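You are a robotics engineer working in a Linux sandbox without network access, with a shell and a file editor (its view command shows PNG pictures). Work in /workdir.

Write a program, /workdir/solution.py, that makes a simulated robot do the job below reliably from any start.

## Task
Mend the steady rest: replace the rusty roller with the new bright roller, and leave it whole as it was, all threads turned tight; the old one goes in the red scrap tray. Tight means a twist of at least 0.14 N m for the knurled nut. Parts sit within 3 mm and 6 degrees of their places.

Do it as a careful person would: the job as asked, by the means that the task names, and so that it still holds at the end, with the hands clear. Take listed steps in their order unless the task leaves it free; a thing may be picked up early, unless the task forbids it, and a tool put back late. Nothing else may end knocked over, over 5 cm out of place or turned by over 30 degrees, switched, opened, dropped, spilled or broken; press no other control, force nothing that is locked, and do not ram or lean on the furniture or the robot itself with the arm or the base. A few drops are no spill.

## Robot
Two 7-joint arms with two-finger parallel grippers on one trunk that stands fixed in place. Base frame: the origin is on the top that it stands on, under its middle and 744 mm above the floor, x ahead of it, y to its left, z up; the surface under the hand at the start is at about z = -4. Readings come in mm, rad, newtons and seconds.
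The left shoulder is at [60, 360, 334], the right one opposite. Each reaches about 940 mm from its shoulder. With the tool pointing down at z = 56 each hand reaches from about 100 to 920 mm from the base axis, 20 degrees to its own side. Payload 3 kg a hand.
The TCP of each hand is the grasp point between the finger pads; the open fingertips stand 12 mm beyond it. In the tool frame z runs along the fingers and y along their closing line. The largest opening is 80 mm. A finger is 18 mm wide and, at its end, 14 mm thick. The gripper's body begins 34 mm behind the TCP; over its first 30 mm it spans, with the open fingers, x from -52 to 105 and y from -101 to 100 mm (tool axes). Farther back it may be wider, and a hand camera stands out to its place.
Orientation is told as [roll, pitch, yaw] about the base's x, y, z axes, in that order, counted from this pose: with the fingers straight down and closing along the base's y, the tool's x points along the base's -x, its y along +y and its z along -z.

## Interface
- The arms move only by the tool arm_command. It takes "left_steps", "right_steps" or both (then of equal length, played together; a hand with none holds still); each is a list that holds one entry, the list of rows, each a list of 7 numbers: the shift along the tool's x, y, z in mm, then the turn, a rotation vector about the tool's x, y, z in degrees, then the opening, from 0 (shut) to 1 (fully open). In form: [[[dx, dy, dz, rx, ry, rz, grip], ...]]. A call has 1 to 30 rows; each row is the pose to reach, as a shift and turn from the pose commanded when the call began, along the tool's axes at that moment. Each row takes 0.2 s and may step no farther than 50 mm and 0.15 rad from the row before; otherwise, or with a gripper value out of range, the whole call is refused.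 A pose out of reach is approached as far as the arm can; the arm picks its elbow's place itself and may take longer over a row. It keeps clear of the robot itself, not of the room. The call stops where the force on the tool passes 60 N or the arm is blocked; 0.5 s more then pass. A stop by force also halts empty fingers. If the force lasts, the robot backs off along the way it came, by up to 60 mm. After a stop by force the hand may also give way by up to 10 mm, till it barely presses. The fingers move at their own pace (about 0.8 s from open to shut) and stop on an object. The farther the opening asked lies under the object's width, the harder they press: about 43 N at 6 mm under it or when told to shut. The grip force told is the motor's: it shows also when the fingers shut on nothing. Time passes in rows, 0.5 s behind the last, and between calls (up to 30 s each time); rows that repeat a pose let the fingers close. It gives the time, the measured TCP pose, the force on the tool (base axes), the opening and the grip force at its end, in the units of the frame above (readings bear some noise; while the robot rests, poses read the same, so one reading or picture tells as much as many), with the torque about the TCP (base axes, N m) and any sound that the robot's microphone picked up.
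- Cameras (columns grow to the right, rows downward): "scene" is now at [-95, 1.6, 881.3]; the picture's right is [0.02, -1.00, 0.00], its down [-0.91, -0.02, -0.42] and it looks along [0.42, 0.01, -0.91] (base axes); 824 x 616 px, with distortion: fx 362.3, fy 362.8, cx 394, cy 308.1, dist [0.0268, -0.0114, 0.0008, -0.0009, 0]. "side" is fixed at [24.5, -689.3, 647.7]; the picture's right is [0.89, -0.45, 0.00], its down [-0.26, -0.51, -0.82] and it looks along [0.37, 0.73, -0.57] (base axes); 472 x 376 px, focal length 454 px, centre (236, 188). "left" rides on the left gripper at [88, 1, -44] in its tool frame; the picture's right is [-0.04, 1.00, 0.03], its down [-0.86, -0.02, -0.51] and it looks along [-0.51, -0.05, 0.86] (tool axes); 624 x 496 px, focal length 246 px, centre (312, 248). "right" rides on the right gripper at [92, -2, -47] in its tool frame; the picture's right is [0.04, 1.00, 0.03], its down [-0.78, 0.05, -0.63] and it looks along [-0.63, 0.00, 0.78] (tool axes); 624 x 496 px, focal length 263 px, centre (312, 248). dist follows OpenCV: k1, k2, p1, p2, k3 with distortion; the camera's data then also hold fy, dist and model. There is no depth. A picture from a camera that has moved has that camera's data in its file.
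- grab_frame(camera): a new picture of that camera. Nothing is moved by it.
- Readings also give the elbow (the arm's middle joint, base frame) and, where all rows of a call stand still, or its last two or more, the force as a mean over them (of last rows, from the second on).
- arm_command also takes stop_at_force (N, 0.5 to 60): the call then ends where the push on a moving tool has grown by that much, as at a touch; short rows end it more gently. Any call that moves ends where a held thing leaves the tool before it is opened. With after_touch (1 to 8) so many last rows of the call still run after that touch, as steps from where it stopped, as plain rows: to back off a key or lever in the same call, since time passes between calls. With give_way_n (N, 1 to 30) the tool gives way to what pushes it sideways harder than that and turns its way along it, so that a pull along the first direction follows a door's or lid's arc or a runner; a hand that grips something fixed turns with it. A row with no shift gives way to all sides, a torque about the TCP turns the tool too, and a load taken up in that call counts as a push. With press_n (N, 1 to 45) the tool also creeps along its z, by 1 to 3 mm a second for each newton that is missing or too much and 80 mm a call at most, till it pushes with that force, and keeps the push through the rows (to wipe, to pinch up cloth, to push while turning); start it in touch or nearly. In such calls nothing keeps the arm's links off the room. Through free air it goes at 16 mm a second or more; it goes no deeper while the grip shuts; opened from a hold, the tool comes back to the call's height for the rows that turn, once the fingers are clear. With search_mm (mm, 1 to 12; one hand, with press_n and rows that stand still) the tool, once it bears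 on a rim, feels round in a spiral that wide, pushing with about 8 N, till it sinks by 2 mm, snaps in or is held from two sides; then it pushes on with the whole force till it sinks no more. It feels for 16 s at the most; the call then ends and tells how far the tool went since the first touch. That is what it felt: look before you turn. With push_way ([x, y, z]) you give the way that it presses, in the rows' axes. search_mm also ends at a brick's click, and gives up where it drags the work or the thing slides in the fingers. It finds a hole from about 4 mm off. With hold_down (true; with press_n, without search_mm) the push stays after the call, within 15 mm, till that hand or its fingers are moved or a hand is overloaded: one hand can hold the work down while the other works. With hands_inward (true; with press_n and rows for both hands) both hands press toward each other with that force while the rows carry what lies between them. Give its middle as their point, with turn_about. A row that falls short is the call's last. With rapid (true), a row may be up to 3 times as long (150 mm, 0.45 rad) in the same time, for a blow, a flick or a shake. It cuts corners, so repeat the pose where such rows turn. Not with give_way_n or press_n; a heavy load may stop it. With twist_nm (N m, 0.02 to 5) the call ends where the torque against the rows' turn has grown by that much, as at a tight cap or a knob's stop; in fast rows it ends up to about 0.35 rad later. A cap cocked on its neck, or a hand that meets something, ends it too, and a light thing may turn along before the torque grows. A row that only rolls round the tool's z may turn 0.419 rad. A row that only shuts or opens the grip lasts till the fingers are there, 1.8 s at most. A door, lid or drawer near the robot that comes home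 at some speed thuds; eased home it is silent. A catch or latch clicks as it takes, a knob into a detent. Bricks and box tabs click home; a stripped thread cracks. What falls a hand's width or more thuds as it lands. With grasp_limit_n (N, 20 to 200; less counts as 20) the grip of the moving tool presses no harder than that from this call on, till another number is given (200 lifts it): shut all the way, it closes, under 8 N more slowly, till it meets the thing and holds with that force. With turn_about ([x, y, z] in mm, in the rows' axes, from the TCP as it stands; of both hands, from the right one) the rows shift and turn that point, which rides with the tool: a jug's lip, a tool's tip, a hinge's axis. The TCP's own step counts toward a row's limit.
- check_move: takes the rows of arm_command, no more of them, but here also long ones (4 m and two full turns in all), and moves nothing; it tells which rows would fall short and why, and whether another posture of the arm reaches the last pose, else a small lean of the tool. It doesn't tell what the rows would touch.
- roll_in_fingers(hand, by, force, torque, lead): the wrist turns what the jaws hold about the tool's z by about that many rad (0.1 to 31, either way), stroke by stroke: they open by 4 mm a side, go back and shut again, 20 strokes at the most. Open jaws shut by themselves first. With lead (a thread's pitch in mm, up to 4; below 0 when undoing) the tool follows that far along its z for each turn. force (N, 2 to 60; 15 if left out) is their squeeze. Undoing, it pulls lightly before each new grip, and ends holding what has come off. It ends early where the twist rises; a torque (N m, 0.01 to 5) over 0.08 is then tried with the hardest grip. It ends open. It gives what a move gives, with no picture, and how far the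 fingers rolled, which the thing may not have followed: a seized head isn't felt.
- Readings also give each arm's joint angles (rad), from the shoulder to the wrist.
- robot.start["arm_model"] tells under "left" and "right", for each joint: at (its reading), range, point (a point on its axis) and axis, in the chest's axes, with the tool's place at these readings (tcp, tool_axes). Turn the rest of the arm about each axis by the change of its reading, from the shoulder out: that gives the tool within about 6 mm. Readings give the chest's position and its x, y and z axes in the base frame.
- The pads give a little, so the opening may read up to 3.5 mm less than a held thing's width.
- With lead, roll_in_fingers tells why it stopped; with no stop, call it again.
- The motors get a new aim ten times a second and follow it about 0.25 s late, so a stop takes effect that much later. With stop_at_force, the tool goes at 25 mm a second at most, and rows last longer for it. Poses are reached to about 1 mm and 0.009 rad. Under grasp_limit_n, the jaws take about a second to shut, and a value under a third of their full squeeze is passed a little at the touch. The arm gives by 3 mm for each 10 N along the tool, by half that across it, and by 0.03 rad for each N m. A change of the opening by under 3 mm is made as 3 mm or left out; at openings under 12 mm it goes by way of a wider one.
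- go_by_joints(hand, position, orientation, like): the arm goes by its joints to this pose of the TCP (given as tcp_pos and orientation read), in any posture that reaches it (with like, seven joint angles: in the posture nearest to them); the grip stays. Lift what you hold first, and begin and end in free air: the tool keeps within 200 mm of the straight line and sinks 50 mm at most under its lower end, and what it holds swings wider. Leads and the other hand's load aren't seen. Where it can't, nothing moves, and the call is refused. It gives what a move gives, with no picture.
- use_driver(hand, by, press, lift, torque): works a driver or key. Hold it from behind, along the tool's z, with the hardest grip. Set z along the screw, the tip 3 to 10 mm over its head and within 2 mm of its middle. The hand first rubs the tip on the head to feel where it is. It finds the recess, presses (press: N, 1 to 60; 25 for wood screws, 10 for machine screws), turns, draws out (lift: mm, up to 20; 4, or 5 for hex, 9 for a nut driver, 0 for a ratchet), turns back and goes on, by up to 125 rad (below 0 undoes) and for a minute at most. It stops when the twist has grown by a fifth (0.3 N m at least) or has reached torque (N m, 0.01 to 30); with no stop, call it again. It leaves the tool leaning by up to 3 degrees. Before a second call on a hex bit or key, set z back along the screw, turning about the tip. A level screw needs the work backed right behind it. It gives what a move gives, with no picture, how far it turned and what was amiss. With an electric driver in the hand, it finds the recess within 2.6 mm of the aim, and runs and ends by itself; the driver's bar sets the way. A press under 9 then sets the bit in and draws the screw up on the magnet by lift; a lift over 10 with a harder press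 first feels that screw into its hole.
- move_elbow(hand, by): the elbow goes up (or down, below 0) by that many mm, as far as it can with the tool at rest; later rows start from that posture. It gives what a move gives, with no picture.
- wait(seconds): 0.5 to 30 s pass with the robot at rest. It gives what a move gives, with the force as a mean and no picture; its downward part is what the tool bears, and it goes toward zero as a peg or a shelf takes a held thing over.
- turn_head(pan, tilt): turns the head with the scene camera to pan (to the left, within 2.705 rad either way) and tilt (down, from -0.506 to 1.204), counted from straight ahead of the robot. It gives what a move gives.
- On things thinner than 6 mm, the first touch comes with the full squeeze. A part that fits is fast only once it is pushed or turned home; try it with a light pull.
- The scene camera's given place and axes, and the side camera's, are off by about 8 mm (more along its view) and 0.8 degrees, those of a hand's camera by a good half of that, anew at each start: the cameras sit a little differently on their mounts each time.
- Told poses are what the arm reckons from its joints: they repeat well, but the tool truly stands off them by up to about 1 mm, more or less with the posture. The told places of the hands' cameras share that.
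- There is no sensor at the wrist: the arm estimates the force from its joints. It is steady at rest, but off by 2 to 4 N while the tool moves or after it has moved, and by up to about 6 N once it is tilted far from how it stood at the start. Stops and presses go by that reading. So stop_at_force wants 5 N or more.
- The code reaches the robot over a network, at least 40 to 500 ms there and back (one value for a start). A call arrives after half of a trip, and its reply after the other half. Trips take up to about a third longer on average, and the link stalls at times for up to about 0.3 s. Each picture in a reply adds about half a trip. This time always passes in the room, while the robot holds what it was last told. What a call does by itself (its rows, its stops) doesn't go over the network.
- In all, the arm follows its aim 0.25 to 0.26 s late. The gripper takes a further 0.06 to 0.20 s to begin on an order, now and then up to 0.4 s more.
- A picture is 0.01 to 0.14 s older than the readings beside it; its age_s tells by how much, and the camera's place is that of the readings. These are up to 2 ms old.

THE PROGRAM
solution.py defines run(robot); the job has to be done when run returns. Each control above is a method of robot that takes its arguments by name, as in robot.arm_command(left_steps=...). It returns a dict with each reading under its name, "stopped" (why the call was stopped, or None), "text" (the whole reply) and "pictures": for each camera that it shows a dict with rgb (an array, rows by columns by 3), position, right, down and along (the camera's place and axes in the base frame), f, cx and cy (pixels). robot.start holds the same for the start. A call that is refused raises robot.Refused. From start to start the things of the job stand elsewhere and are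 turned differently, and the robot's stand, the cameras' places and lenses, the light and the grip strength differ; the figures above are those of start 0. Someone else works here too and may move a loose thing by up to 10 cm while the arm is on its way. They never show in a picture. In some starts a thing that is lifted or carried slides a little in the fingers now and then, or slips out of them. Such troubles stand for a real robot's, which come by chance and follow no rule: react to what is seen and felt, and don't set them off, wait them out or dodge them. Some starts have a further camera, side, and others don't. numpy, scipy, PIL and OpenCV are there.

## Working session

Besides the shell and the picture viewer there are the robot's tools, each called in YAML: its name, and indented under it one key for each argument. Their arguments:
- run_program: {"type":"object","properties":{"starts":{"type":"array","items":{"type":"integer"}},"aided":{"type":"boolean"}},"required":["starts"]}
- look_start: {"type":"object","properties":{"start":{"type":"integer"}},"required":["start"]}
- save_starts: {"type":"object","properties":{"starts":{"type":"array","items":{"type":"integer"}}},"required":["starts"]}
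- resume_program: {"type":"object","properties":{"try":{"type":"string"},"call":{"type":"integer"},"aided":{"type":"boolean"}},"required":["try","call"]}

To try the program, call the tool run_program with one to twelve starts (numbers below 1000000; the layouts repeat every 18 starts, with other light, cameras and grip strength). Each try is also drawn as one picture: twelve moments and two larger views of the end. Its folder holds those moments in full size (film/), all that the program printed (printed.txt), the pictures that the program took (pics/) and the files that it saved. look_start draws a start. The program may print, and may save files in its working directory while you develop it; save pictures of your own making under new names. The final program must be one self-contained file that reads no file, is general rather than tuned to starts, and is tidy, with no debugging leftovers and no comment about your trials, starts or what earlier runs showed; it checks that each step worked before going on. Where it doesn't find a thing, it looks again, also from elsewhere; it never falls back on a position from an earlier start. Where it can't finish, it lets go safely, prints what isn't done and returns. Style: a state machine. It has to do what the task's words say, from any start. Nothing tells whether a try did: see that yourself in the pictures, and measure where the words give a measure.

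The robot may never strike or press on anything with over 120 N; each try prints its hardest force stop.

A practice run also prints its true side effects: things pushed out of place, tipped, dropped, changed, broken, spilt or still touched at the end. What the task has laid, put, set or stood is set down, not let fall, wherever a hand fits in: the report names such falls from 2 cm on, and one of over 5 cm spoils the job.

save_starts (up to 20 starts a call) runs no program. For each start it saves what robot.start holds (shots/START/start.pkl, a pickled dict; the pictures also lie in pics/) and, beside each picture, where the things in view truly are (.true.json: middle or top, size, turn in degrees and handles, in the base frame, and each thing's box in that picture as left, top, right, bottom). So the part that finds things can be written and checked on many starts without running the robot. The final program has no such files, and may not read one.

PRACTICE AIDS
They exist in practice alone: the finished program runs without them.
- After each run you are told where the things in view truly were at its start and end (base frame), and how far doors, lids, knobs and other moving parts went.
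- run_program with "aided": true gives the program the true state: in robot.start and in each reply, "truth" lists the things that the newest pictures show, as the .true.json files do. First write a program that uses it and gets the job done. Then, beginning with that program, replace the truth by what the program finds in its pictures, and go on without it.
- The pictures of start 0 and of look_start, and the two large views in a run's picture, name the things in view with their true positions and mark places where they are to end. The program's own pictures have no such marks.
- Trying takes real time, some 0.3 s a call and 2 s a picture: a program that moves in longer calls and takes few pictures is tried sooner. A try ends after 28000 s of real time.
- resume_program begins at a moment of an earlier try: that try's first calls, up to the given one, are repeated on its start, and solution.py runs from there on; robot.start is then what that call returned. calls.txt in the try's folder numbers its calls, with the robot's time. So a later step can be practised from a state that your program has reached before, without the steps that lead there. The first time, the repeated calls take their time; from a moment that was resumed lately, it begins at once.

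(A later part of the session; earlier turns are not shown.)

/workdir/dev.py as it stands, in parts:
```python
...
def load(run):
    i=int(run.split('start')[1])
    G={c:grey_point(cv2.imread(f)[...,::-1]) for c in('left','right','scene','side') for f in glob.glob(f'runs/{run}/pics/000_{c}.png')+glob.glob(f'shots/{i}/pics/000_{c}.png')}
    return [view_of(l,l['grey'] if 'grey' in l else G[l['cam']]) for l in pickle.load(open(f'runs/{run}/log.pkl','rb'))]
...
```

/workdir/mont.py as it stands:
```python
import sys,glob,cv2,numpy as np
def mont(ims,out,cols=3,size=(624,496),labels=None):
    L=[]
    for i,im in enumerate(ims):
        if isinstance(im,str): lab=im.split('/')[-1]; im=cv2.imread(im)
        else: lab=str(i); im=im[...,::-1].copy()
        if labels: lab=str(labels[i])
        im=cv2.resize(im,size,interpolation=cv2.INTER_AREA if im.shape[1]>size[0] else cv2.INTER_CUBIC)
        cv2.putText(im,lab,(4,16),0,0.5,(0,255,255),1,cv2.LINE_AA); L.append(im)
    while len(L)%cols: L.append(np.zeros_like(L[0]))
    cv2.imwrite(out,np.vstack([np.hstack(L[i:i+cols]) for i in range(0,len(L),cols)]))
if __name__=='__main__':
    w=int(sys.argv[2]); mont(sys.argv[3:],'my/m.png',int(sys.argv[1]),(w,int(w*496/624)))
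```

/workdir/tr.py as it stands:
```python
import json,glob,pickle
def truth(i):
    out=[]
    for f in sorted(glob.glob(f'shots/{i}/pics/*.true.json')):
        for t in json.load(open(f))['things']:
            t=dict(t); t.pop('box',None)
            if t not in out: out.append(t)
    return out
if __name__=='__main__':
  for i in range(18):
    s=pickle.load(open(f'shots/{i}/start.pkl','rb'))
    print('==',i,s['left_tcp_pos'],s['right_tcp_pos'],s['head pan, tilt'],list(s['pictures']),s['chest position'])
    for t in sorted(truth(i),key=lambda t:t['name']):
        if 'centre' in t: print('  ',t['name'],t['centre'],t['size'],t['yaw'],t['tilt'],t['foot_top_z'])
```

```bash
cd /workdir && cat src/d2_bench.py src/z_dev.py && cat tt.sh nut.sh build.sh ed.py
```

```text
# ---------------------------------------------------------------- what stands on the bench

TRAY_FLOOR, TRAY_RIM = 4.0, 32.0
LEAFLET_SLOPE, LEAFLET_TOP = 1.4, 300.0
WALL_BEHIND = 170.0  # there is free room up to this far behind the leaflet's lower edge
LOW_THINGS = 45.0  # apart from the studs and the leaflet, nothing on the bench is higher
AROUND = heading(np.linspace(0, 2 * np.pi, 8, endpoint=False))


class Place(Enum):
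    STUD = "on its stud"
    CAUGHT = "caught above its seat"
    LOOSE = "lying loose"
    HAND = "in the hand"
    TRAY = "in the scrap tray"
    LOST = "not found"


class Part:
    def __init__(self, name, kind, place, goal):
        self.name, self.kind, self.place, self.goal = name, kind, place, goal
        self.pose = None  # as last seen


class Bench:
    """What is known of the things on the bench."""

    def __init__(self):
        self.shape = RestShape()
        self.rest = self.tray = self.leaflet = None
        self.worn = None  # which stud had the rusty roller
        self.old = Part("rusty roller", RUSTY, Place.STUD, Place.TRAY)
        self.new = Part("new roller", BRIGHT, Place.LOST, Place.STUD)
        self.collar = Part("collar", COLLAR, Place.STUD, Place.STUD)
        self.nut = Part("nut", NUT, Place.STUD, Place.STUD)
        self.parts = (self.old, self.new, self.collar, self.nut)
        self.grid = Grid(BENCH_MIDDLE, BENCH_HALF, 4.0)
        self.clutter = np.zeros(self.grid.shape, bool)

    @property
    def level(self):
        return 0.0 if self.rest is None else self.rest.origin[2]

    @property
    def scale(self):
        return self.rest.scale

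    def stacked(self):
        """The parts on the worn stud, from the bottom up."""
        return [part for part in self.parts if part.place in (Place.STUD, Place.CAUGHT)]

    def on_stud(self, height, stud=None):
        """The pose of a part at this height on a stud, by default on the worn one."""
        spoke = SPOKES[self.worn if stud is None else stud]
        return Pose(self.rest.place(at_height(STUD_CIRCLE * heading(spoke), height)), scale=self.scale)

    def outside_tray(self, xy):
        """How far points lie outside the tray's rim; below 0 inside it."""
        middle, yaw, half = self.tray
        return np.max(np.abs(turned(xy[..., :2] - middle, -yaw)) - half, axis=-1)

    def leaflet_heights(self, xy, pad):
        first, last = self.leaflet
        along, before = np.moveaxis(turned(xy - (first + last) / 2, -bearing(last - first)), -1, 0)
        wide = np.abs(along) < distance(first, last) / 2 + 2 * pad
        return wide * np.clip(LEAFLET_SLOPE * (pad - before), 0, LEAFLET_TOP)

    def heights(self, xy, but=None):
        """How high the things at these points stand over the bench."""
        local = turned(xy - self.rest.origin[:2], -self.rest.yaw) / self.scale
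        layers = [self.scale * self.shape.heights[self.shape.grid.cell(local)], self.leaflet_heights(xy, 6.0),
                  TRAY_RIM * (np.abs(self.outside_tray(xy) + 2) < 4),
                  1000.0 * (xy[..., 0] > self.leaflet[:, 0].mean() + WALL_BEHIND)]
        layers += [(part.pose.origin[2] - self.level + self.scale * part.kind.height)
                   * (np.linalg.norm(xy - part.pose.origin[:2], axis=-1) < self.scale * part.kind.radius)
                   for part in self.parts if part.place in (Place.LOOSE, Place.TRAY) and part is not but]
        return np.max(layers, axis=0)

    def has_room(self, points, pad, but=None):
        """Whether the points keep this far from all things."""
        return np.all(points[:, 2:] > self.level + self.heights(points[:, None, :2] + pad * AROUND, but))

    def clearance(self, points):
        """How far the lowest of the points is above the free air in which the hands travel."""
        if self.leaflet is None:
            return points[:, 2].min() - LEAFLET_TOP
        over_studs = np.linalg.norm(points[:, :2] - self.rest.origin[:2], axis=1) < 85 * self.scale
        tops = np.where(over_studs, self.scale * (STUD_TOP + 6), LOW_THINGS)
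        return np.min(points[:, 2] - self.level - np.maximum(tops, self.leaflet_heights(points[:, :2], 12.0)))

    def in_the_open(self, view, part, pose):
        """Whether a part could be seen there, with nothing between it and the camera."""
        top = pose.place([0, 0, part.kind.height])
        ray = top + np.linspace(0, 1, 200)[:, None] * (view.position - top)
        return self.has_room(ray, 0.0, part)

    def free_spots(self, shoulder):
        """Bare places near the worn stud where a part can wait, best first."""
        xy = self.grid.xy
        taken = (self.heights(xy) > 0) | (self.outside_tray(xy) < 0)
        taken |= np.linalg.norm(xy - self.rest.origin[:2], axis=-1) < 125 * self.scale
        room, bare = (self.grid.step * ndimage.distance_transform_edt(~mask) for mask in (taken, self.clutter))
        cost = np.linalg.norm(xy - self.on_stud(0).origin[:2], axis=-1)
        cost += 20 * np.maximum(70 - room, 0) + 5 * np.maximum(35 - bare, 0) + 5 * np.maximum(170 - xy[..., 0], 0)
        cost += 5 * np.maximum(np.linalg.norm(xy - shoulder, axis=-1) - 650, 0)
        for axis in SHOULDER.values():
            cost += 8 * np.maximum(320 - np.linalg.norm(xy - axis, axis=-1), 0)
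        lowest = cost == ndimage.minimum_filter(cost, 15)
        return xy[lowest][np.argsort(cost[lowest])[:4]]




# ---- dev logging
import pickle, traceback, sys, time as _time
_LOG=[]; _F=[None]
def _w(*a):
    _F[0].write(' '.join(str(np.round(x,2).tolist()) if isinstance(x,(np.ndarray,float)) else str(x) for x in a)+'\n'); _F[0].flush()
def _ps(p): return 'None' if p is None else f'{np.round(p.origin,1).tolist()} sup{p.support:.2f} tilt{np.degrees(p.tilt):.1f}'
_call=Link.call
def _logged(self,control,**kw):
    self.n=getattr(self,'n',0)+1
    o=_call(self,control,**kw); job=_F[1]
    if control=='grab_frame':
        c=kw['camera']; p=dict(o['pictures'][c]); p['png']=cv2.imencode('.png',p.pop('rgb'))[1]
        b=job.bench
        _LOG.append(dict(tag=sys._getframe(3).f_code.co_name,cam=c,pic=p,st={k:v for k,v in self.readings.items() if k not in('pictures','truth','text')},truth=o.get('truth'),mount=job.mounts.get(c),grey=job.greys[c],
            rest=None if b.rest is None else (b.rest.origin,b.rest.yaw,b.rest.scale),part=job.part and job.part.name,tray=b.tray,leaflet=b.leaflet))
        _w(f'  #{self.n} pic',len(_LOG)-1,c)
    elif control=='check_move':
        if 'would fall short' in o['text']: _w(f'  #{self.n} check short',list(kw)[0])
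    elif control!='turn_head':
        h=kw.get('hand') or ('left' if 'left_steps' in kw else 'right' if 'right_steps' in kw else job.arm.name)
        ex=[l[:150] for l in o['text'].split('\n') if not l.startswith(('left','right','chest','head','time_s'))]
        _w(f'  #{self.n}',sys._getframe(2).f_code.co_name,h[0],'t%.0f'%o['time_s'],o[h+'_tcp_pos'],o[h+'_orientation'],'F',o[h+'_force'],'Tz',o[h+'_wrist_torque'][2],'op',o[h+'_opening'],{k:round(v,2) for k,v in kw.items() if isinstance(v,(int,float))},ex or '')
    return o
Link.call=_logged
def _trace(name,fmt):
    f=getattr(Job,name)
    def g(self,*a,**k):
        if fmt is None: _w('==',name.upper(),self.part and self.part.name,'real %.0f'%(_time.time()-_F[2]))
        try: r=f(self,*a,**k)
        except Trouble as e:
            if fmt is None: _w('!! ',type(e).__name__,e)
            raise
        if fmt: _w('   >',name,fmt(self,r))
        return r
    setattr(Job,name,g)
for _s in State:
    if _s.name not in('DONE','CHOOSE'): _trace(_s.name.lower(),None)
_trace('calibrate_hand',lambda j,r:f'{_ps(j.bench.rest)} s{j.bench.scale:.3f} mount{np.round(j.mounts[j.arm.name],3).tolist()} rust{np.round(rust_on_studs(r,j.bench.rest),2)}')
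_trace('track_rest',lambda j,r:f'{_ps(j.bench.rest)} yaw{np.degrees(j.bench.rest.yaw):.1f} stud{np.round(j.bench.on_stud(0).origin,1).tolist()}')
_trace('see_loose',lambda j,r:_ps(r)); _trace('see_on_stud',lambda j,r:_ps(r)); _trace('see_hold',lambda j,r:_ps(j.hold))
_trace('break_loose',lambda j,r:r); _trace('try_twist',lambda j,r:f'{r:.2f}'); _trace('grip_nut',lambda j,r:f'{r:.2f}'); _trace('bears_twist',lambda j,r:r); _trace('lower',lambda j,r:f'{r:.1f}')
_trace('starts_thread',lambda j,r:r)
_after=Job.after_setback; _T=[]
def _abort(self,t):
    _T.append(str(t)[:30])
    if _T.count(_T[-1])>=(7 if isinstance(t,Slipped) else 3): raise RuntimeError('DEV ABORT')
    return _after(self,t)
Job.after_setback=_abort
def run(robot):
    _F[0]=open('trace.txt','w'); job=Job(robot); _F.append(job); _F.append(_time.time())
    try: job.run()
    except Exception: print(traceback.format_exc()[-(60 if "DEV ABORT" in traceback.format_exc() else 700):])
    finally: pickle.dump(_LOG,open('log.pkl','wb'))
#!/bin/bash
grep "==\|  >\|!!\|stopped\|sound" /workdir/runs/$1/trace.txt | sed "s/'stops so far: [0-9]*, the hardest at [0-9]* N',* *//; s/the force on the tool changed by as much as was asked.*/TOUCH/; s/; the commanded pose.*//" | cut -c1-${2:-220}
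#!/bin/bash
for r in "$@"; do echo -n "$r: "; grep "== UNS\|== TIG\|== FIT nut\|> try_twist\|> grip_nut\|'by'\|!!\|> break_l" runs/$r/trace.txt | sed -E "s/.*fingers rolled: (-?[0-9]+\.[0-9]).*strokes: ([0-9]+)'(.*stopped: (.{12}))?.*/R\1\/\2\4/; s/ *> try_twist /w/; s/ *> grip_nut /h/; s/== (...).*/|\1/; s/!!.*/!!/" | tr '\n' ' '; echo; done
#!/bin/bash
cd /workdir; cat src/0_doc.txt src/[a-e]*.py > ${OUT:-solution.py}
[ "$1" = dev ] && cat src/z_dev.py >> ${OUT:-solution.py}
python3 -m py_compile ${OUT:-solution.py} && wc -l ${OUT:-solution.py}
def rep(f,*pairs):
    f='/workdir/src/'+f; s=open(f).read()
    for a,b in zip(pairs[::2],pairs[1::2]):
        assert s.count(a)==1,(s.count(a),a)
        s=s.replace(a,b)
    open(f,'w').write(s)
def fn(f,name,new):
    """replace def/method `name` with new text ('' deletes)"""
    import re
    f='/workdir/src/'+f; s=open(f).read()
    m=re.search(r'^( *)def '+name+r'\(',s,re.M); ind=len(m.group(1))
    e=re.compile(r'^ {0,%d}\S'%ind,re.M).search(s,s.index('\n',m.start())+1)
    end=e.start() if e else len(s); old=s[m.start():end]; tail=old[len(old.rstrip('\n')):]
    open(f,'w').write(s[:m.start()]+(new.strip('\n')+tail if new else '')+s[end:])
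```

```bash
cd /workdir && cat src/b_view.py src/c1_fit.py src/c2_things.py
```

```text
# ---------------------------------------------------------------- pictures

def grey_point(rgb):
    """The colour that plain grey takes in a camera's picture."""
    pixels = rgb[::4, ::4].reshape(-1, 3).astype(float)
    pixels = pixels[(pixels.mean(1) > 40) & (pixels.max(1) < 250)]
    hues = pixels / pixels.mean(1, keepdims=True)
    grey = np.median(hues, axis=0)
    for _ in range(3):
        apart = np.linalg.norm(hues - grey, axis=1)
        grey = hues[apart <= np.median(apart)].mean(0)
    return grey


class View:
    """A colour-balanced picture with its camera; of a hand's camera also the tool's pose."""

    def __init__(self, picture, grey, tool=None, mount=None):
        self.rgb = (picture["rgb"] / grey).astype(np.float32)
        self.told_position = np.array(picture["position"], float)
        self.told_axes = np.column_stack([picture["right"], picture["down"], picture["along"]])
        self.focal = np.array([picture["f"], picture.get("fy", picture["f"])])
        self.centre = np.array([picture["cx"], picture["cy"]]) - 0.5
        self.distortion = picture.get("dist")
        self.tool = tool     # TCP, tool axes, opening
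        self.loaded = False  # whether a held part hides what lies between the fingers
        self.remount(np.zeros(6) if mount is None else mount)

    def remount(self, mount):
        """Corrects the told camera pose by a shift and a turn in the camera's own axes."""
        self.position = self.told_position + self.told_axes @ mount[:3]
        self.axes = self.told_axes @ Rotation.from_rotvec(mount[3:]).as_matrix()

    def project(self, points):
        local = (points - self.position) @ self.axes
        flat = np.clip(local[..., :2] / np.maximum(local[..., 2:], 1.0), -1.8, 1.8)
        if self.distortion is not None:
            k1, k2, p1, p2, k3 = self.distortion
            x, y = flat[..., 0], flat[..., 1]
            rr = np.minimum(x * x + y * y, 3.0)
            radial = 1 + rr * (k1 + rr * (k2 + rr * k3))
            flat = np.stack([x * radial + 2 * p1 * x * y + p2 * (rr + 2 * x * x),
                             y * radial + 2 * p2 * x * y + p1 * (rr + 2 * y * y)], axis=-1)
        return flat * self.focal + self.centre

    def shows(self, points):
        """Which points lie in the picture, not hidden by the hand itself."""
        pixels = self.project(points)
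        seen = ((points - self.position) @ self.axes[:, 2] > 20) & np.all(
            (pixels > 4) & (pixels < np.array(self.rgb.shape[1::-1]) - 5), axis=-1)
        if self.tool is not None:
            tcp, axes, opening = self.tool
            eye, local = (self.position - tcp) @ axes, (points - tcp) @ axes
            for x in (-10.0, 0.0, 10.0):
                share = (eye[0] - x) / np.maximum(eye[0] - local[..., 0], 1e-3)
                y, z = np.moveaxis((eye + share[..., None] * (local - eye))[..., 1:], -1, 0)
                out = np.abs(y) - opening / 2
                finger = (z < FINGERTIP + 2.5) & (out > -2.0) & (out < 20 + 1.2 * np.maximum(5 - z, 0))
                seen &= ~((share < 1.05) & (finger | (z < -26)))
            for z in (-2.0, 5.0, 12.0, 19.0) if self.loaded else ():
                crossing = eye + (z - eye[2]) / np.maximum(local[..., 2:] - eye[2], 1e-3) * (local - eye)
                seen &= np.linalg.norm(crossing[..., :2], axis=-1) > opening / 2 + 3
        return seen

    def colours(self, pixels):
        pixels = pixels.astype(np.float32)
        return cv2.remap(self.rgb, pixels[..., 0], pixels[..., 1], cv2.INTER_LINEAR, borderMode=cv2.BORDER_REPLICATE)

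    def plan(self, grid, z):
        """The picture laid onto a level plane, and where on it the picture holds."""
        points = at_height(grid.xy, z)
        return self.colours(self.project(points)), self.shows(points)


def tints(rgb):
    """Log ratios of red to green and of green to blue."""
    logs = np.log(np.maximum(rgb, 0) + 8.0)
    return logs[..., 0] - logs[..., 1], logs[..., 1] - logs[..., 2]


def ramp(value, low, high):
    return np.clip((value - low) / (high - low), 0, 1)


def darkness(rgb):
    return -np.log(rgb.max(axis=-1) + 8.0)


def redness(rgb):
    return tints(rgb)[0]


def green_share(rgb):
    red_green, green_blue = tints(rgb)
    return ramp(-red_green, 0.08, 0.2) * (green_blue > -0.08)


def red_share(rgb):
    red_green, green_blue = tints(rgb)
    return ramp(red_green - np.maximum(green_blue, 0), 0.3, 0.6)


def brass_share(rgb):
    red_green, green_blue = tints(rgb)
    return ramp(green_blue, 0.2, 0.45) * ramp(green_blue - red_green, 0.0, 0.15) * (red_green > 0)


def rust_share(rgb):
    red_green, green_blue = tints(rgb)
    hue = green_blue / np.maximum(red_green, 0.1)
    return ramp(red_green, 0.2, 0.4) * ramp(hue, 0.1, 0.3) * ramp(-hue, -1.3, -0.9)


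# ---------------------------------------------------------------- fitting shapes to pictures

# Colour weights that are larger on the inner side of an edge than on its outer side.
LIGHT = np.array([1.0, 1.0, 1.0]) / 3
DARK = -LIGHT
GREEN = np.array([-1.0, 1.0, 0.0])
BRASS = np.array([0.5, 0.5, -1.0])
RUST = np.array([1.0, -0.5, -0.5])
ANY = np.zeros(3)  # stands for any change of colour
FAR, EITHER, NEAR = -1, 0, 1  # an edge counts where its wall faces away from the camera, always, or toward it


def edge_rows(points, outward, cue, wall, rounding):
    """Level edge points as rows: place, level outward direction, colour cue, wall side, radius of the edge."""
    count = len(points)
    return np.column_stack([points, at_height(outward, 0.0), np.tile(cue, (count, 1)),
                            np.full(count, wall), np.full(count, rounding)])


def circle_edge(radius, z, cue, wall, rounding=0.0, centre=(0.0, 0.0), hollow=False):
    count = int(np.clip(2.5 * radius, 36, 140))
    spokes = heading(np.linspace(0, 2 * np.pi, count, endpoint=False))
    return edge_rows(at_height(centre + radius * spokes, z), -spokes if hollow else spokes, cue, wall, rounding)


def box_edge(box, angle, cue, wall, rounding):
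    near, far, half, top = box
    corners = np.array([[near, -half], [far, -half], [far, half], [near, half]], float)
    points, outward = [], []
    for a, b in zip(corners, np.roll(corners, -1, axis=0)):
        length = np.linalg.norm(b - a)
        out = turned((b - a) / length, -np.pi / 2)
        for t in np.linspace(0.12, 0.88, 18 if length > 80 else 7):
            points.append(a + t * (b - a) - rounding * out)
            outward.append(out)
    return edge_rows(at_height(turned(points, angle), top - rounding), turned(outward, angle), cue, wall, rounding)


class Pose:
    """Where a shape stands, how large it is and how much of its outline a fit has seen."""

    def __init__(self, origin, axes=np.eye(3), scale=1.0, support=0.0):
        self.origin, self.axes, self.scale, self.support = np.array(origin, float), axes, scale, support

    @classmethod
    def level(cls, origin, yaw, scale):
        return cls(origin, Rotation.from_euler("z", yaw).as_matrix(), scale)

    @property
    def yaw(self):
        return bearing(self.axes[:, 0])

    @property
    def tilt(self):
        return float(np.arccos(min(1.0, abs(self.axes[2, 2]))))

    def place(self, points):
        return self.origin + self.scale * np.asarray(points) @ self.axes.T

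    def changed(self, change, frame):
        """Shifted, turned and scaled by seven numbers, counted along the frame's axes."""
        turn = Rotation.from_rotvec(frame @ change[3:6]).as_matrix()
        return Pose(self.origin + frame @ change[:3], turn @ self.axes, self.scale * (1 + change[6]))


class Matches:
    """The edges that a picture shows within reach (pixels) of a shape's expected outline."""

    def __init__(self, view, shape, pose, reach):
        edges = shape.edges
        points, outward = pose.place(edges[:, :3]), edges[:, 3:6] @ pose.axes.T
        rays = view.position - points
        facing = np.sum(outward * rays, axis=1) / np.linalg.norm(rays, axis=1)
        used = ((edges[:, 9] == EITHER) | (edges[:, 9] * facing > 0.04)) & view.shows(points)
        used &= shape.in_sight(edges[:, :3], (view.position - pose.origin) @ pose.axes / pose.scale)
        edges, points, outward = edges[used], points[used], outward[used]
        self.view, self.expected = view, len(edges)
        self.points, self.normals, self.offsets = np.zeros((0, 3)), np.zeros((0, 2)), np.zeros(0)
        if not self.expected:
            return
        pixels = view.project(points)
        along = view.project(points + 0.5 * np.cross(pose.axes[:, 2], outward)) - pixels
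        along /= np.linalg.norm(along, axis=1, keepdims=True) + 1e-9
        normals = turned(along, np.pi / 2)
        normals *= np.sign(np.sum(normals * (view.project(points + 0.5 * outward) - pixels), axis=1))[:, None]
        grazing = np.cross(np.cross(pose.axes[:, 2], outward), view.position - points)
        grazing /= np.linalg.norm(grazing, axis=1, keepdims=True)
        bulge = np.abs(np.sum(normals * (view.project(points + grazing * edges[:, 10:] * pose.scale) - pixels), axis=1))
        steps = np.arange(-reach - 2, reach + 2.1, 0.5)
        lines = pixels[:, None] + (bulge[:, None] + steps)[..., None] * normals[:, None]
        colours = np.mean([view.colours(lines + k * along[:, None]) for k in (-1.2, 0.0, 1.2)], axis=0)
        slopes, cues = -2 * ndimage.gaussian_filter1d(colours, 1.6, axis=1, order=1), edges[:, None, 6:9]
        fall = np.where(cues.any(axis=2), np.sum(slopes * cues, axis=2), np.abs(slopes).mean(axis=2))
        peak = (fall >= np.roll(fall, 1, axis=1)) & (fall > np.roll(fall, -1, axis=1)) & (np.abs(steps) <= reach)
        merit = np.where(peak & (fall > 1.5), fall * np.exp(-(steps / reach) ** 2), 0.0)
        found = np.flatnonzero(merit.max(axis=1) > 0)
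        best = merit[found].argmax(axis=1)
        before, top, after = (fall[found, best + k] for k in (-1, 0, 1))
        shift = steps[best] + 0.25 * (before - after) / (before - 2 * top + after)
        self.points, self.normals = edges[found, :3], normals[found]
        self.offsets = np.sum(pixels[found] * self.normals, axis=1) + shift

    def errors(self, pose):
        return np.sum(self.view.project(pose.place(self.points)) * self.normals, axis=1) - self.offsets

    def agreeing(self, pose):
        """How many edges lie where the pose wants them, to about a pixel or 0.7 mm."""
        ranges = np.linalg.norm(pose.place(self.points) - self.view.position, axis=1)
        return np.sum(np.abs(self.errors(pose)) < np.maximum(1.2, 0.7 * self.view.focal[0] / ranges))


def fit(views, shape, guess, spread, reaches=(8, 4, 2.5), frame=np.eye(3)):
    """Moves the shape until its outline lies on the views' edges.

    spread tells how far each number may be off: three shifts, three turns and the scale, and, to calibrate
    the views' camera too, six more for its mount. Returns the pose and the mount.
    """
    spread = np.pad(np.array(spread, float), (0, 13 - len(spread)))
    free = np.flatnonzero(spread)

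    def apply(values):
        change = np.zeros(13)
        change[free] = values * spread[free]
        if spread[7]:
            for view in views:
                view.remount(change[7:])
        return guess.changed(change, frame), change[7:]

    def errors(values):
        pose = apply(values)[0]
        return np.concatenate([match.errors(pose) for match in matches])

    values = np.zeros(len(free))
    for reach in reaches:
        matches = [Matches(view, shape, apply(values)[0], reach) for view in views]
        for _ in range(3):
            weights = 1 / np.sqrt(1 + (errors(values) / (0.25 * reach)) ** 2)
            values = least_squares(lambda v: np.concatenate([weights * errors(v), v]), values, method="lm",
                                   xtol=1e-3, ftol=1e-3).x
    pose, mount = apply(values)
    pose.support = sum(match.agreeing(pose) for match in matches) / max(sum(match.expected for match in matches), 12)
    return pose, mount


def fit_near(view, shape, guess, spread, frame=np.eye(3)):
    """The best of several fits to one view, begun at the guess and at points around it."""
    spread = np.pad(np.array(spread, float), (0, 7 - len(spread)))
    starts = [np.zeros(7)] + [sign * shift * np.eye(7)[axis] for shift in np.arange(3.0, 25.0, 3.0)
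                              for axis in range(3) for sign in (1, -1) if shift <= 1.5 * spread[axis]]
    best = Pose(guess.origin, guess.axes, guess.scale)
    for start in starts:
        pose = fit([view], shape, guess.changed(start, frame), spread, frame=frame)[0]
        best = max(best, pose, key=lambda option: option.support)
        if best.support > 0.92:
            break
    return best


# ---------------------------------------------------------------- the things of the job, at scale 1

RING = (72.8, 100.0, 24.5)          # inner radius, outer radius, top
HOUSING = (69.2, 106.0, 18.6, 37.3)  # boxes along a spoke: from, to, half width, top
FOOT = (88.0, 122.1, 71.9, 29.8)
KNOB = (106.0, 135.0, 13.0, 37.0)
QUILL = (34.0, 70.0, 13.0, 34.0)
SPOKES = np.radians([-60.0, 60.0, 180.0])
STUD_CIRCLE, STUD_RADIUS, STUD_TOP = 47.0, 6.0, 73.0
THREAD_START, PITCH = 70.0, 1.25


class Kind:
    """A kind of ring-shaped part. Its origin is the middle of its underside; seat is its height on the stud.

    look tells what stands out from above, at which height, and the radii at which that begins and ends in turn.
    """

    def __init__(self, radius, height, seat, look, circles):
        self.radius, self.height, self.seat = radius, height, seat
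        self.feature, self.feature_height, self.rings = look
        self.edges = np.vstack([circle_edge(*circle) for circle in circles])

    @staticmethod
    def in_sight(points, eye):
        return np.full(len(points), eye[2] > 0)


NUT, SEATED_NUT = (Kind(12.0, 13.0, 62.0, (darkness, 6.5, [0, 12, 20]),
                        [(11, 12, ANY, FAR, 1), foot, (11.8, 12.7, LIGHT, NEAR), (4.1, 12.3, DARK, FAR)])
                   for foot in [(11, 1, DARK, NEAR, 1), (13, 0, DARK, NEAR)])  # on its seat it darkens the collar
COLLAR = Kind(14.0, 10.0, 52.0, (brass_share, 5.0, [0, 0, 5, 14, 22]),
              [(13, 9, BRASS, FAR, 1), (13, 1, BRASS, NEAR, 1)])
RUSTY = Kind(20.0, 18.0, 34.0, (redness, 18.0, [6, 10, 14.8, 20]),
             [(19, 17, ANY, FAR, 1), (19, 1, ANY, NEAR, 1), (14.8, 18, -RUST, EITHER), (10, 18, RUST, EITHER)])
BRIGHT = Kind(20.0, 18.0, 34.0, (darkness, 18.0, [0, 6, 10, 14.8, 23]),
              [(14.8, 18, DARK, EITHER), (10, 18, LIGHT, EITHER)])
STACK = (BRIGHT, COLLAR, NUT)


def inside_box(xy, box, angle):
    u, v = np.moveaxis(turned(xy, -angle), -1, 0)
    return (u >= box[0]) & (u <= box[1]) & (np.abs(v) <= box[2])


class RestShape:
    """The steady rest: a green ring with a foot and three housings, each with a stud and its stack."""

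    def __init__(self):
        self.grid = Grid((0, 0), 140, 1.0)
        xy = self.grid.xy
        radius = np.linalg.norm(xy, axis=-1)
        self.frame = RING[2] * ((radius >= RING[0]) & (radius <= RING[1]))
        edges = [circle_edge(RING[1] - 1, RING[2] - 1, GREEN, FAR, 1.0),
                 circle_edge(RING[0] + 1, RING[2] - 1, GREEN, FAR, 1.0, hollow=True)]
        for box, angle in [(FOOT, 0.0)] + [(HOUSING, angle) for angle in SPOKES]:
            self.frame = np.maximum(self.frame, box[3] * inside_box(xy, box, angle))
            edges.append(box_edge(box, angle, GREEN, FAR, 2.0))
        self.green = self.frame > 0
        for angle in SPOKES:
            for box in (KNOB, QUILL):
                self.frame = np.maximum(self.frame, box[3] * inside_box(xy, box, angle))
        self.frame_edges = np.vstack(edges)
        self.stack([STACK] * 3)

    def stack(self, kinds_on_studs):
        """Sets which parts sit on each stud."""
        self.heights, edges = self.frame, [self.frame_edges]
        for angle, kinds in zip(SPOKES, kinds_on_studs):
            centre = STUD_CIRCLE * heading(angle)
            radius = np.linalg.norm(self.grid.xy - centre, axis=-1)
            for size, top in [(STUD_RADIUS, STUD_TOP)] + [(kind.radius, kind.seat + kind.height) for kind in kinds]:
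                self.heights = np.maximum(self.heights, top * (radius <= size))
            if NUT in kinds:
                edges.append(circle_edge(NUT.radius - 1, NUT.seat + NUT.height - 1, ANY, FAR, 1.0, centre))
        self.edges = np.vstack(edges)

    def in_sight(self, points, eye):
        """Which edge points no other piece hides, and which have no green piece right behind a green edge."""
        rays = (eye - points) / np.maximum(eye[2] - points[:, 2:], 1.0)
        before = points[:, None] + np.arange(4.0, 56.0, 2.0)[:, None] * rays[:, None]
        behind = points + (RING[2] - points[:, 2:]) * rays + 2 * self.edges[:, 3:6]
        backed = (points[:, 2] > RING[2]) & (self.edges[:, 7] == GREEN[1]) & self.green[self.grid.cell(behind)]
        return np.all(self.heights[self.grid.cell(before)] < before[..., 2], axis=1) & ~backed


# ---------------------------------------------------------------- finding things

BENCH_MIDDLE, BENCH_HALF = (300.0, 0.0), (360.0, 620.0)


def spot_rest(view, shape, bench, centre=BENCH_MIDDLE, half=BENCH_HALF):
    """The steady rest's rough pose, by its green ring and then its foot; None if it is not in view."""
    grid = Grid(centre, half, 3.0)
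    rgb, seen = view.plan(grid, bench + 22)
    green = np.where(seen, 2 * green_share(rgb) - 1, 0).astype(np.float32)
    rings = []
    for scale in (0.88, 0.94, 1.0, 1.06, 1.12):
        radius = np.linalg.norm(Grid((0, 0), 138, grid.step).xy, axis=-1) / scale
        band, around = np.abs(radius - 87) < 14, (np.abs(radius - 55) < 12) | (np.abs(radius - 112) < 9)
        score = cv2.filter2D(green, -1, band / band.sum() - around / around.sum(), borderType=cv2.BORDER_CONSTANT)
        rings.append((score.max(), scale, grid.xy[np.unravel_index(score.argmax(), score.shape)]))
    score, scale, middle = max(rings, key=lambda ring: ring[0])
    if score < 0.6:
        return None
    outline = shape.grid.xy[::3, ::3]
    outer = np.abs(np.linalg.norm(outline, axis=-1) - 122) < 18
    outline, wanted = scale * outline[outer], shape.green[::3, ::3][outer]
    yaw = max(np.radians(np.arange(-180, 180, 2)),
              key=lambda angle: (wanted - wanted.mean()) @ (green + seen)[grid.cell(middle + turned(outline, angle))])
    return Pose.level(at_height(middle, bench), yaw, scale)


def calibrate(views, shape, rough, sized):
    """The steady rest's pose and the camera's mount, from views of one hand camera taken all around it.

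    sized tells that the rough pose's scale is already measured.
    """
    spots = [spot_rest(view, shape, rough.origin[2], rough.origin, 220) for view in views]
    spots = [spot for spot in spots if spot is not None] or [rough]
    guess = Pose.level(np.median([spot.origin for spot in spots], axis=0),
                       rough.yaw + np.median([0.0] + [wrap(spot.yaw - rough.yaw) for spot in spots]),
                       rough.scale if sized else np.mean([spot.scale for spot in spots]))
    spread = [20, 20, 10, 0, 0, 0.1, 0 if sized else 0.06, 5, 5, 8, 0.01, 0.01, 0.01]
    return fit(views, shape, guess, spread, (22, 22, 14, 14, 8, 8, 4, 4, 2.5, 2.5))


def rust_on_studs(views, rest):
    """How rusty the roller on each stud looks, from 0 to 1."""
    rim = 17.5 * heading(np.linspace(0, 2 * np.pi, 40))
    points = rest.place(at_height(STUD_CIRCLE * heading(SPOKES)[:, None] + rim, RUSTY.seat + RUSTY.height))
    seen = np.array([view.shows(points) for view in views])
    rust = np.array([rust_share(view.colours(view.project(points))) for view in views])
    return (rust * seen).sum(axis=(0, 2)) / np.maximum(seen.sum(axis=(0, 2)), 1)


def spot_parts(view, kind, scale, z, centre=BENCH_MIDDLE, half=BENCH_HALF, count=4):
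    """The likeliest places of a part of this kind that stands at height z, best first."""
    grid = Grid(centre, half, 1.5)
    rgb, seen = view.plan(grid, z + scale * kind.feature_height)
    feature = kind.feature(rgb).astype(np.float32)
    radius = np.linalg.norm(Grid((0, 0), 36, grid.step).xy, axis=-1) / scale
    window = (radius >= kind.rings[0]) & (radius < kind.rings[-1])
    pattern = cv2.GaussianBlur(np.searchsorted(kind.rings, radius, "right") % 2.0, (0, 0), 0.7)
    pattern = window * (pattern - pattern[window].mean()) / pattern[window].std() / window.sum()
    mean, square = (cv2.filter2D(image, -1, window / window.sum()) for image in (feature, feature ** 2))
    score = seen * cv2.filter2D(feature, -1, pattern) / np.sqrt(np.maximum(square - mean ** 2, 0) + 0.01)
    peaks = np.argwhere((score == ndimage.maximum_filter(score, 15)) & (score > 0.35))
    peaks = sorted(map(tuple, peaks), key=lambda cell: -score[cell])
    return [Pose(at_height(grid.xy[cell], z), scale=scale, support=score[cell]) for cell in peaks[:count]]


def spot_tray(view, bench, centre=BENCH_MIDDLE, half=BENCH_HALF):
    """The red tray's middle, yaw and half sizes; None if it is not in view."""
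    grid = Grid(centre, half, 2.5)
    red = np.ones(grid.shape, bool)
    for height in (3.0, 27.0):
        rgb, seen = view.plan(grid, bench + height)
        red &= ndimage.binary_fill_holes(ndimage.binary_closing(seen & (red_share(rgb) > 0.5), iterations=3))
    labels, count = ndimage.label(ndimage.binary_opening(red, iterations=3))
    if not count:
        return None
    cells = grid.xy[labels == 1 + np.argmax(np.bincount(labels.ravel())[1:])]
    middle, size, angle = cv2.minAreaRect(cells.astype(np.float32))
    if min(size) < 60:
        return None
    return np.array(middle), np.radians(angle), np.array(size) / 2 + grid.step / 2


def spot_leaflet(view, bench, rest):
    """The two ends of the leaflet's lower edge, the long light edge behind the steady rest; None if not seen."""
    grid = Grid((250, 0), (150, 520), 3.0)
    found = []
    for angle in np.radians(np.arange(-30, 31, 1.5)):
        xy = rest.origin[:2] + turned(grid.xy, angle)
        light = np.log(view.colours(view.project(at_height(xy, bench))).mean(axis=-1) + 8)
        rise = ramp(np.roll(light, -2, axis=0) - np.maximum(np.roll(light, 2, axis=0), np.roll(light, 4, axis=0)),
                    0.03, 0.25)
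        rise[:4], rise[-2:] = 0, 0
        share = ndimage.uniform_filter(rise, (3, 130), mode="constant")
        row, column = np.unravel_index(np.argmax(share - 3e-4 * grid.xy[..., 0]), share.shape)
        gain = np.cumsum(rise[row] - 0.5 * share[row, column])
        first, last = np.argmin(gain[:column + 1]), column + np.argmax(gain[column:])
        found.append((share[row, column], xy[row, first], xy[row, last]))
    share, first, last = max(found, key=lambda edge: edge[0])
    return np.array([first, last]) if share > 0.4 else None


def spot_clutter(view, grid, bench):
    """Where the bench is not bare: coloured, or much lighter or darker than its surroundings."""
    rgb, seen = view.plan(grid, bench)
    rgb = cv2.GaussianBlur(rgb, (0, 0), 1.0)
    dark = darkness(rgb)
    odd = (np.hypot(*tints(rgb)) > 0.3) | (np.abs(dark - ndimage.median_filter(dark, 15)) > 0.3)
    return odd | ~seen
```

```bash
cd /workdir && ls runs | tail -20 && ./tt.sh 023_start35 170 | head -120
```

```text
017_start3
017_start6
017_start8
017_start9
018_start8
019_start10
019_start12
019_start13
019_start16
019_start6
019_start8
020_start8
021_start8
022_start8
023_start10
023_start13
023_start15
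023_start29
023_start35
023_start6
== SURVEY None real 0
== MEASURE None real 12
   > calibrate_hand [260.9, 146.4, -3.3] sup0.96 tilt0.0 s1.071 mount[2.643, 0.523, 3.358, 0.007, -0.007, 0.0] rust[0.76 0.   0.  ]
== SEARCH new roller real 36
   > calibrate_hand [260.9, 146.4, -2.9] sup0.97 tilt0.0 s1.071 mount[2.121, -2.615, -1.849, -0.0, -0.003, -0.009] rust[0.69 0.   0.  ]
   > see_loose [309.4, 419.0, -2.9] sup1.00 tilt0.0
== UNSCREW nut real 70
   > track_rest [260.8, 146.0, -3.1] sup0.93 tilt0.0 yaw-13.4 stud[275.2, 97.8, -3.1]
   > see_on_stud [275.1, 97.8, 63.9] sup0.97 tilt0.0
   > lower 0.3
   > grip_nut 0.59
  #56 unscrew l t128 [275.0, 97.8, 78.1] [-0.007, 0.004, -0.875] F [0.9, -3.4, 0.1] Tz 0.02 op 39.8 {'by': -31.0, 'force': 30, 'torque': 0.08, 'lead': -1.34} ['fingers ro
   > track_rest [260.7, 145.9, -3.2] sup0.83 tilt0.0 yaw-13.4 stud[275.1, 97.7, -3.2]
   > see_on_stud [275.0, 98.0, 63.7] sup0.85 tilt0.0
   > lower 0.1
   > grip_nut 0.55
  #62 break_loose l t138 [273.4, 99.0, 77.9] [-0.005, 0.011, -0.784] F [2.6, 0.0, 0.1] Tz 0.15 op 24.7 {'press_n': 8} ['stopped in row 13 (left hand): the force on the to
   > track_rest [260.1, 147.7, -3.2] sup0.88 tilt0.0 yaw-13.9 stud[274.1, 99.4, -3.2]
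   > break_loose False
   > track_rest [259.9, 147.5, -3.3] sup0.81 tilt0.0 yaw-14.0 stud[273.8, 99.1, -3.3]
   > see_on_stud [273.5, 99.2, 63.6] sup0.90 tilt0.0
   > lower 0.0
   > grip_nut 0.54
  #69 unscrew l t158 [272.9, 99.4, 77.6] [-0.005, 0.011, -0.735] F [0.1, -0.8, -1.0] Tz -0.04 op 39.8 {'by': -31.0, 'force': 30, 'torque': 0.08, 'lead': -1.34} ['fingers 
   > track_rest [259.6, 147.6, -3.3] sup0.81 tilt0.0 yaw-14.1 stud[273.4, 99.2, -3.3]
   > see_on_stud [273.1, 99.3, 63.7] sup0.88 tilt0.0
   > lower -0.2
   > grip_nut 0.62
   > track_rest [259.8, 147.6, -3.0] sup0.80 tilt0.0 yaw-14.1 stud[273.6, 99.2, -3.0]
   > break_loose False
   > track_rest [259.7, 147.6, -3.1] sup0.78 tilt0.0 yaw-14.1 stud[273.5, 99.2, -3.1]
   > see_on_stud [273.1, 99.1, 63.8] sup0.90 tilt0.0
   > lower -0.6
   > grip_nut 0.48
  #85 unscrew l t211 [256.2, 104.5, 76.2] [-0.002, 0.014, -1.529] F [1.7, -3.0, -10.0] Tz 0.08 op 25.2 {'by': -31.0, 'force': 30, 'torque': 0.08, 'lead': -1.34} ['stopped
!!  Trouble the steady rest was not where it had been
== UNSCREW nut real 337
   > track_rest [244.8, 165.4, -3.3] sup0.91 tilt0.0 yaw-21.5 stud[252.2, 115.6, -3.3]
   > see_on_stud [252.2, 115.8, 64.8] sup0.78 tilt0.0
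   > lower 0.5
   > grip_nut 1.81
  #111 unscrew l t272 [250.1, 117.2, 79.3] [-0.002, -0.002, -0.895] F [-3.7, 1.0, 14.4] Tz 0.14 op 25.2 {'by': -31.0, 'force': 30, 'torque': 0.08, 'lead': -1.34} ['stoppe
   > track_rest [243.4, 166.9, -3.2] sup0.83 tilt0.0 yaw-22.2 stud[250.2, 117.0, -3.2]
   > see_on_stud [250.2, 116.9, 64.9] sup0.68 tilt0.0
   > lower -0.5
   > grip_nut 1.70
  #117 unscrew l t298 [250.2, 118.7, 77.7] [-0.011, -0.013, 3.051] F [-4.6, 4.0, 9.8] Tz 0.05 op 25.0 {'by': -31.0, 'force': 30, 'torque': 0.08, 'lead': -1.34} ['stopped:
   > track_rest [240.6, 169.5, -2.5] sup0.71 tilt0.0 yaw-23.5 stud[246.3, 119.6, -2.5]
   > see_on_stud [246.1, 119.0, 64.9] sup0.70 tilt0.0
   > lower 0.1
   > grip_nut 1.00
  #124 unscrew l t310 [245.8, 118.0, 76.0] [-0.002, 0.007, -2.335] F [-7.1, 5.9, 19.9] Tz -0.02 op 25.2 {'by': -31.0, 'force': 30, 'torque': 0.08, 'lead': -1.34} ['stoppe
   > track_rest [240.3, 169.4, -2.7] sup0.78 tilt0.0 yaw-23.5 stud[246.0, 119.4, -2.7]
   > see_on_stud [246.3, 118.9, 65.4] sup0.71 tilt0.0
   > lower -0.2
   > grip_nut 1.66
  #131 unscrew l t322 [245.7, 119.8, 79.8] [0.002, 0.009, -1.441] F [3.0, -2.1, -1.9] Tz 0.14 op 25.2 {'by': -31.0, 'force': 30, 'torque': 0.08, 'lead': -1.34} ['stopped:
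   > track_rest [240.0, 169.4, -3.1] sup0.83 tilt0.0 yaw-23.8 stud[245.4, 119.4, -3.1]
   > see_on_stud [245.6, 119.4, 65.5] sup0.72 tilt0.0
   > lower 0.3
   > grip_nut 2.23
  #140 unscrew l t335 [244.5, 119.7, 79.6] [0.007, 0.016, -0.764] F [-0.8, 0.6, 1.5] Tz 0.11 op 25.2 {'by': -31.0, 'force': 30, 'torque': 0.08, 'lead': -1.34} ['stopped: 
   > track_rest [239.5, 169.9, -3.1] sup0.83 tilt0.0 yaw-24.1 stud[244.6, 119.9, -3.1]
   > see_on_stud [244.6, 119.8, 65.6] sup0.70 tilt0.0
   > lower 0.1
   > grip_nut 2.31
  #147 unscrew l t346 [243.7, 119.8, 79.9] [0.002, -0.002, 0.145] F [-0.7, 1.4, 3.3] Tz 0.23 op 25.2 {'by': -31.0, 'force': 30, 'torque': 0.08, 'lead': -1.34} ['stopped: 
   > track_rest [239.3, 170.8, -3.0] sup0.69 tilt0.0 yaw-24.3 stud[244.4, 120.7, -3.0]
   > see_on_stud [244.4, 120.1, 65.4] sup0.83 tilt0.0
   > lower -0.3
   > grip_nut 2.05
  #156 unscrew l t360 [235.5, 125.7, 76.1] [0.007, -0.002, 0.758] F [2.7, -4.8, 0.6] Tz 0.04 op 25.2 {'by': -31.0, 'force': 30, 'torque': 0.08, 'lead': -1.34} ['stopped: 
  #157 jaws l t361 [235.0, 127.0, 76.2] [0.003, -0.002, 0.758] F [2.5, -0.9, 1.2] Tz 0.1 op 38.9 {'grasp_limit_n': 200} ['stopped in row 1 (left hand): the force on the t
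   > track_rest [232.8, 174.1, -3.0] sup0.70 tilt0.0 yaw-27.8 stud[234.7, 123.9, -3.0]
   > see_on_stud [234.9, 123.5, 65.8] sup0.72 tilt0.0
   > lower -0.6
   > grip_nut 2.38
  #165 unscrew l t385 [229.8, 127.3, 76.2] [0.007, 0.016, -0.067] F [2.0, 0.5, 0.9] Tz 0.28 op 25.2 {'by': -31.0, 'force': 30, 'torque': 0.08, 'lead': -1.34} ['stopped: t
!!  Trouble the steady rest was not where it had been
== UNSCREW nut real 645
   > track_rest [227.4, 178.3, -3.1] sup0.90 tilt0.0 yaw-30.1 stud[227.3, 128.0, -3.1]
   > see_on_stud [227.4, 127.9, 66.5] sup0.75 tilt0.0
   > lower -0.3
   > grip_nut 3.25
   > track_rest [227.3, 178.6, -2.9] sup0.84 tilt0.0 yaw-30.1 stud[227.1, 128.3, -2.9]
   > see_on_stud [227.3, 128.1, 70.7] sup0.67 tilt0.0
   > lower 0.6
   > grip_nut 7.17
  #193 unscrew l t549 [228.1, 127.3, 92.9] [-0.004, -0.002, 1.597] F [-0.4, -1.3, -0.4] Tz -0.23 op 25.0 {'by': -31.0, 'force': 30, 'torque': 0.08, 'lead': -1.34} ['finge
== LAY_ASIDE nut real 941
   > see_hold [-0.2, 0.2, 15.2] sup0.98 tilt2.8
  #200 line l t562 [352.2, -0.1, 11.9] [0.0, 0.004, -0.892] F [0.8, -0.1, 1.2] Tz 0.13 op 24.7 {'stop_at_force': 6.0} ["stopped in row 7 (left hand): TOUCH
   > lower 3.9
== PICK_UP collar real 960
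   > track_rest [227.2, 178.5, -3.0] sup0.95 tilt0.0 yaw-30.1 stud[227.0, 128.2, -3.0]
   > see_on_stud [227.2, 128.2, 53.5] sup0.88 tilt0.0
   > lower 0.8
== LAY_ASIDE collar real 994
   > see_hold [-0.5, 0.1, 14.6] sup1.00 tilt0.8
  #225 line l t615 [359.5, -84.2, 11.5] [0.0, -0.004, -0.972] F [0.7, -2.5, -2.0] Tz 0.22 op 29.3 {'stop_at_force': 6.0} ["stopped in row 7 (left hand): TOUCH
   > lower 4.7
== PICK_UP rusty roller real 1011
   > track_rest [227.2, 178.5, -3.0] sup0.97 tilt0.0 yaw-30.1 stud[227.1, 128.1, -3.0]
   > see_on_stud [227.0, 128.1, 33.7] sup0.87 tilt0.0
   > lower -0.5
== SCRAP rusty roller real 1049
   > see_hold [-1.1, -0.2, 17.9] sup0.98 tilt0.5
   > see_hold [-1.4, -0.2, 18.2] sup0.95 tilt0.7
  #260 line l t680 [237.6, -95.7, 18.6] [-0.005, -0.002, -0.412] F [-0.1, 0.5, -2.2] Tz 0.01 op 42.7 {'stop_at_force': 6.0} ["stopped in row 6 (left hand): TOUCH
   > lower 4.2
== SEARCH rusty roller real 1077
   > see_loose [238.0, -96.6, 1.0] sup0.98 tilt0.0
== PICK_UP new roller real 1096
   > see_loose [309.5, 418.6, -3.0] sup1.00 tilt0.0
   > lower 0.2
== FIT new roller real 1123
   > see_hold [-0.3, 0.4, 18.2] sup1.00 tilt0.3
   > track_rest [227.4, 178.3, -2.9] sup0.97 tilt0.0 yaw-30.1 stud[227.3, 128.0, -2.9]
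  #293 line l t766 [226.5, 128.4, 52.2] [0.005, 0.0, -0.942] F [1.7, 0.6, -1.8] Tz 0.27 op 42.7 {'stop_at_force': 6.0} ["stopped in row 29 (left hand): TOUCH
   > lower 5.5
```

```bash
cd /workdir && cat dev.py | head -60; cat > t_q6.py <<'E'
import pickle,glob,numpy as np
S={'left':np.array([60,360.]),'right':np.array([60,-360.])}
for d in sorted(glob.glob('runs/0*_start*/log.pkl')):
    if int(d.split('/')[1][:3])<17: continue
    L=pickle.load(open(d,'rb')); out={}
    for e in L:
        c=e['cam']
        if c in S and e['tag'] in('grip_nut',):
            st=e['st']; p=np.array(st[c+'_tcp_pos']); q=st[c+'_joint angles']
            if p[2]<100:
                out.setdefault((c[0],int(np.linalg.norm(p[:2]-S[c])/20)*20),[]).append(q)
    print(d.split('/')[1],'; '.join(f"{k[0]}{k[1]} q6 {np.min([q[5] for q in v]):.2f} q3 {np.mean([q[2] for q in v]):.2f}" for k,v in out.items()))
E
python3 t_q6.py
```

```text
import pickle,glob,numpy as np,cv2,time
from mont import mont
for f in sorted(glob.glob('src/[a-d]*.py')): exec(compile(open(f).read(),f,'exec'))
from tr import truth
def th(T,n): return [t for t in T if t['name']==n and 'centre' in t]
def start(i): return pickle.load(open(f'shots/{i}/start.pkl','rb'))
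def alltruth(i):
    import os
    T=[]
    for k in map(int,os.listdir('shots')):
        if k%18==i%18:
            for t in truth(k):
                if 'centre' in t and not any(u['name']==t['name'] and distance(u['centre'],t['centre'])<5 for u in T): T.append(t)
    return T
def true_rest(i):
    T=alltruth(i); st=th(T,'steady rest')[0]
    c=np.mean([t['centre'] for t in th(T,'thrust collar')],0)
    return np.array([c[0],c[1],st['foot_top_z'][0],np.radians(st['yaw']+90),st['size'][1]/251.])
def view_of(l,grey,mount=None):
    c=l['cam']; st=l['st']; tool=None
    if c in HANDS: tool=(np.array(st[c+'_tcp_pos']),Rotation.from_euler('xyz',st[c+'_orientation']).as_matrix()@FINGERS_DOWN,st[c+'_opening'])
    if 'png' in l['pic']: l['pic']['rgb']=cv2.imdecode(l['pic']['png'],1)
    v=View(l['pic'],grey,tool,l.get('mount')); v.log=l; v.cam=c; v.truth=l.get('truth'); v.tag=l['tag']; return v
def load(run):
    i=int(run.split('start')[1])
    G={c:grey_point(cv2.imread(f)[...,::-1]) for c in('left','right','scene','side') for f in glob.glob(f'runs/{run}/pics/000_{c}.png')+glob.glob(f'shots/{i}/pics/000_{c}.png')}
    return [view_of(l,l['grey'] if 'grey' in l else G[l['cam']]) for l in pickle.load(open(f'runs/{run}/log.pkl','rb'))]
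def u8(x): return np.clip(x,0,255).astype(np.uint8)
def overlay(v,kind,pose,size=70,zoom=3,extra=()):
    c=v.project(pose.place([[0,0,kind.height/2]]))[0]
    M=np.array([[zoom,0,-(c[0]-size)*zoom+zoom/2-.5],[0,zoom,-(c[1]-size)*zoom+zoom/2-.5]])
    im=cv2.warpAffine(u8(255*(v.rgb/255)**0.7),M,(2*size*zoom,2*size*zoom),flags=cv2.INTER_CUBIC)
    for ps,col in [(pose,(255,0,0))]+[(e,(0,120,255)) for e in extra]:
        for r,z in[(kind.radius,0),(kind.radius,kind.height),(6,kind.height)]:
            for p in v.project(ps.place(at_height(r*heading(np.linspace(0,6.283,30)),z))):
                q=M@[*p,1]; cv2.circle(im,(int(round(q[0])),int(round(q[1]))),1,col,-1)
    return im
def draw_matches(v,shape,pose,reach=3,zoom=2):
    im=cv2.resize(u8(255*(v.rgb/255)**0.7),None,fx=zoom,fy=zoom,interpolation=cv2.INTER_CUBIC)
    e=shape.edges; pts=pose.place(e[:,:3]); rays=v.position-pts; facing=np.sum((e[:,3:6]@pose.axes.T)*rays,1)/np.linalg.norm(rays,axis=1)
    used=((e[:,9]==0)|(e[:,9]*facing>.04))&v.shows(pts)&shape.in_sight(e[:,:3],(v.position-pose.origin)@pose.axes/pose.scale)
    for p in v.project(pts[used]): cv2.circle(im,tuple(np.round((p+.5)*zoom-.5).astype(int).tolist()),1,(255,0,0),-1)
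    m=Matches(v,shape,pose,reach)
    if len(m.points):
        er=m.errors(pose)
        for p,x,n in zip(v.project(pose.place(m.points)),er,m.normals):
            if abs(x)>=1.3: cv2.line(im,tuple(np.round((p+.5)*zoom-.5).astype(int).tolist()),tuple(np.round((p-x*n+.5)*zoom-.5).astype(int).tolist()),(255,255,0))
            cv2.circle(im,tuple(np.round((p+.5)*zoom-.5).astype(int).tolist()),1,(0,255,0) if abs(x)<1.3 else (255,255,0),-1)
    return im
def rest_of(v): r=v.log['rest']; return Pose.level(r[0],r[1],r[2])

def crop(v,kind,p,zoom=5,w=500,h=500):
    im=draw_matches(v,kind,p,zoom=zoom); im=cv2.copyMakeBorder(im,h,h,w,w,0); x,y=(v.project(p.place([0,0,kind.height/2]))*zoom).astype(int); return im[y+h//2:y+h//2+h,x+w//2:x+w//2+w]
017_start1 
017_start15 
017_start3 
017_start6 
017_start8 
017_start9 
019_start10 r460 q6 0.39 q3 0.08
019_start12 l420 q6 0.36 q3 -0.72; r500 q6 0.40 q3 -0.32
019_start13 l460 q6 0.41 q3 -0.16; r460 q6 0.39 q3 -0.58
019_start16 r400 q6 0.27 q3 0.14; r480 q6 0.40 q3 -0.39
019_start6 l380 q6 0.26 q3 0.33
019_start8 r400 q6 0.27 q3 0.25
023_start10 r460 q6 0.36 q3 0.25
023_start13 r460 q6 0.37 q3 0.36
023_start15 r460 q6 0.34 q3 0.04; r520 q6 0.51 q3 -0.09
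023_start29 r440 q6 0.34 q3 0.33
023_start35 l320 q6 0.24 q3 2.03; l300 q6 0.15 q3 1.32; l280 q6 0.18 q3 1.42; r500 q6 0.43 q3 -0.34
023_start6 r480 q6 0.36 q3 0.35
```

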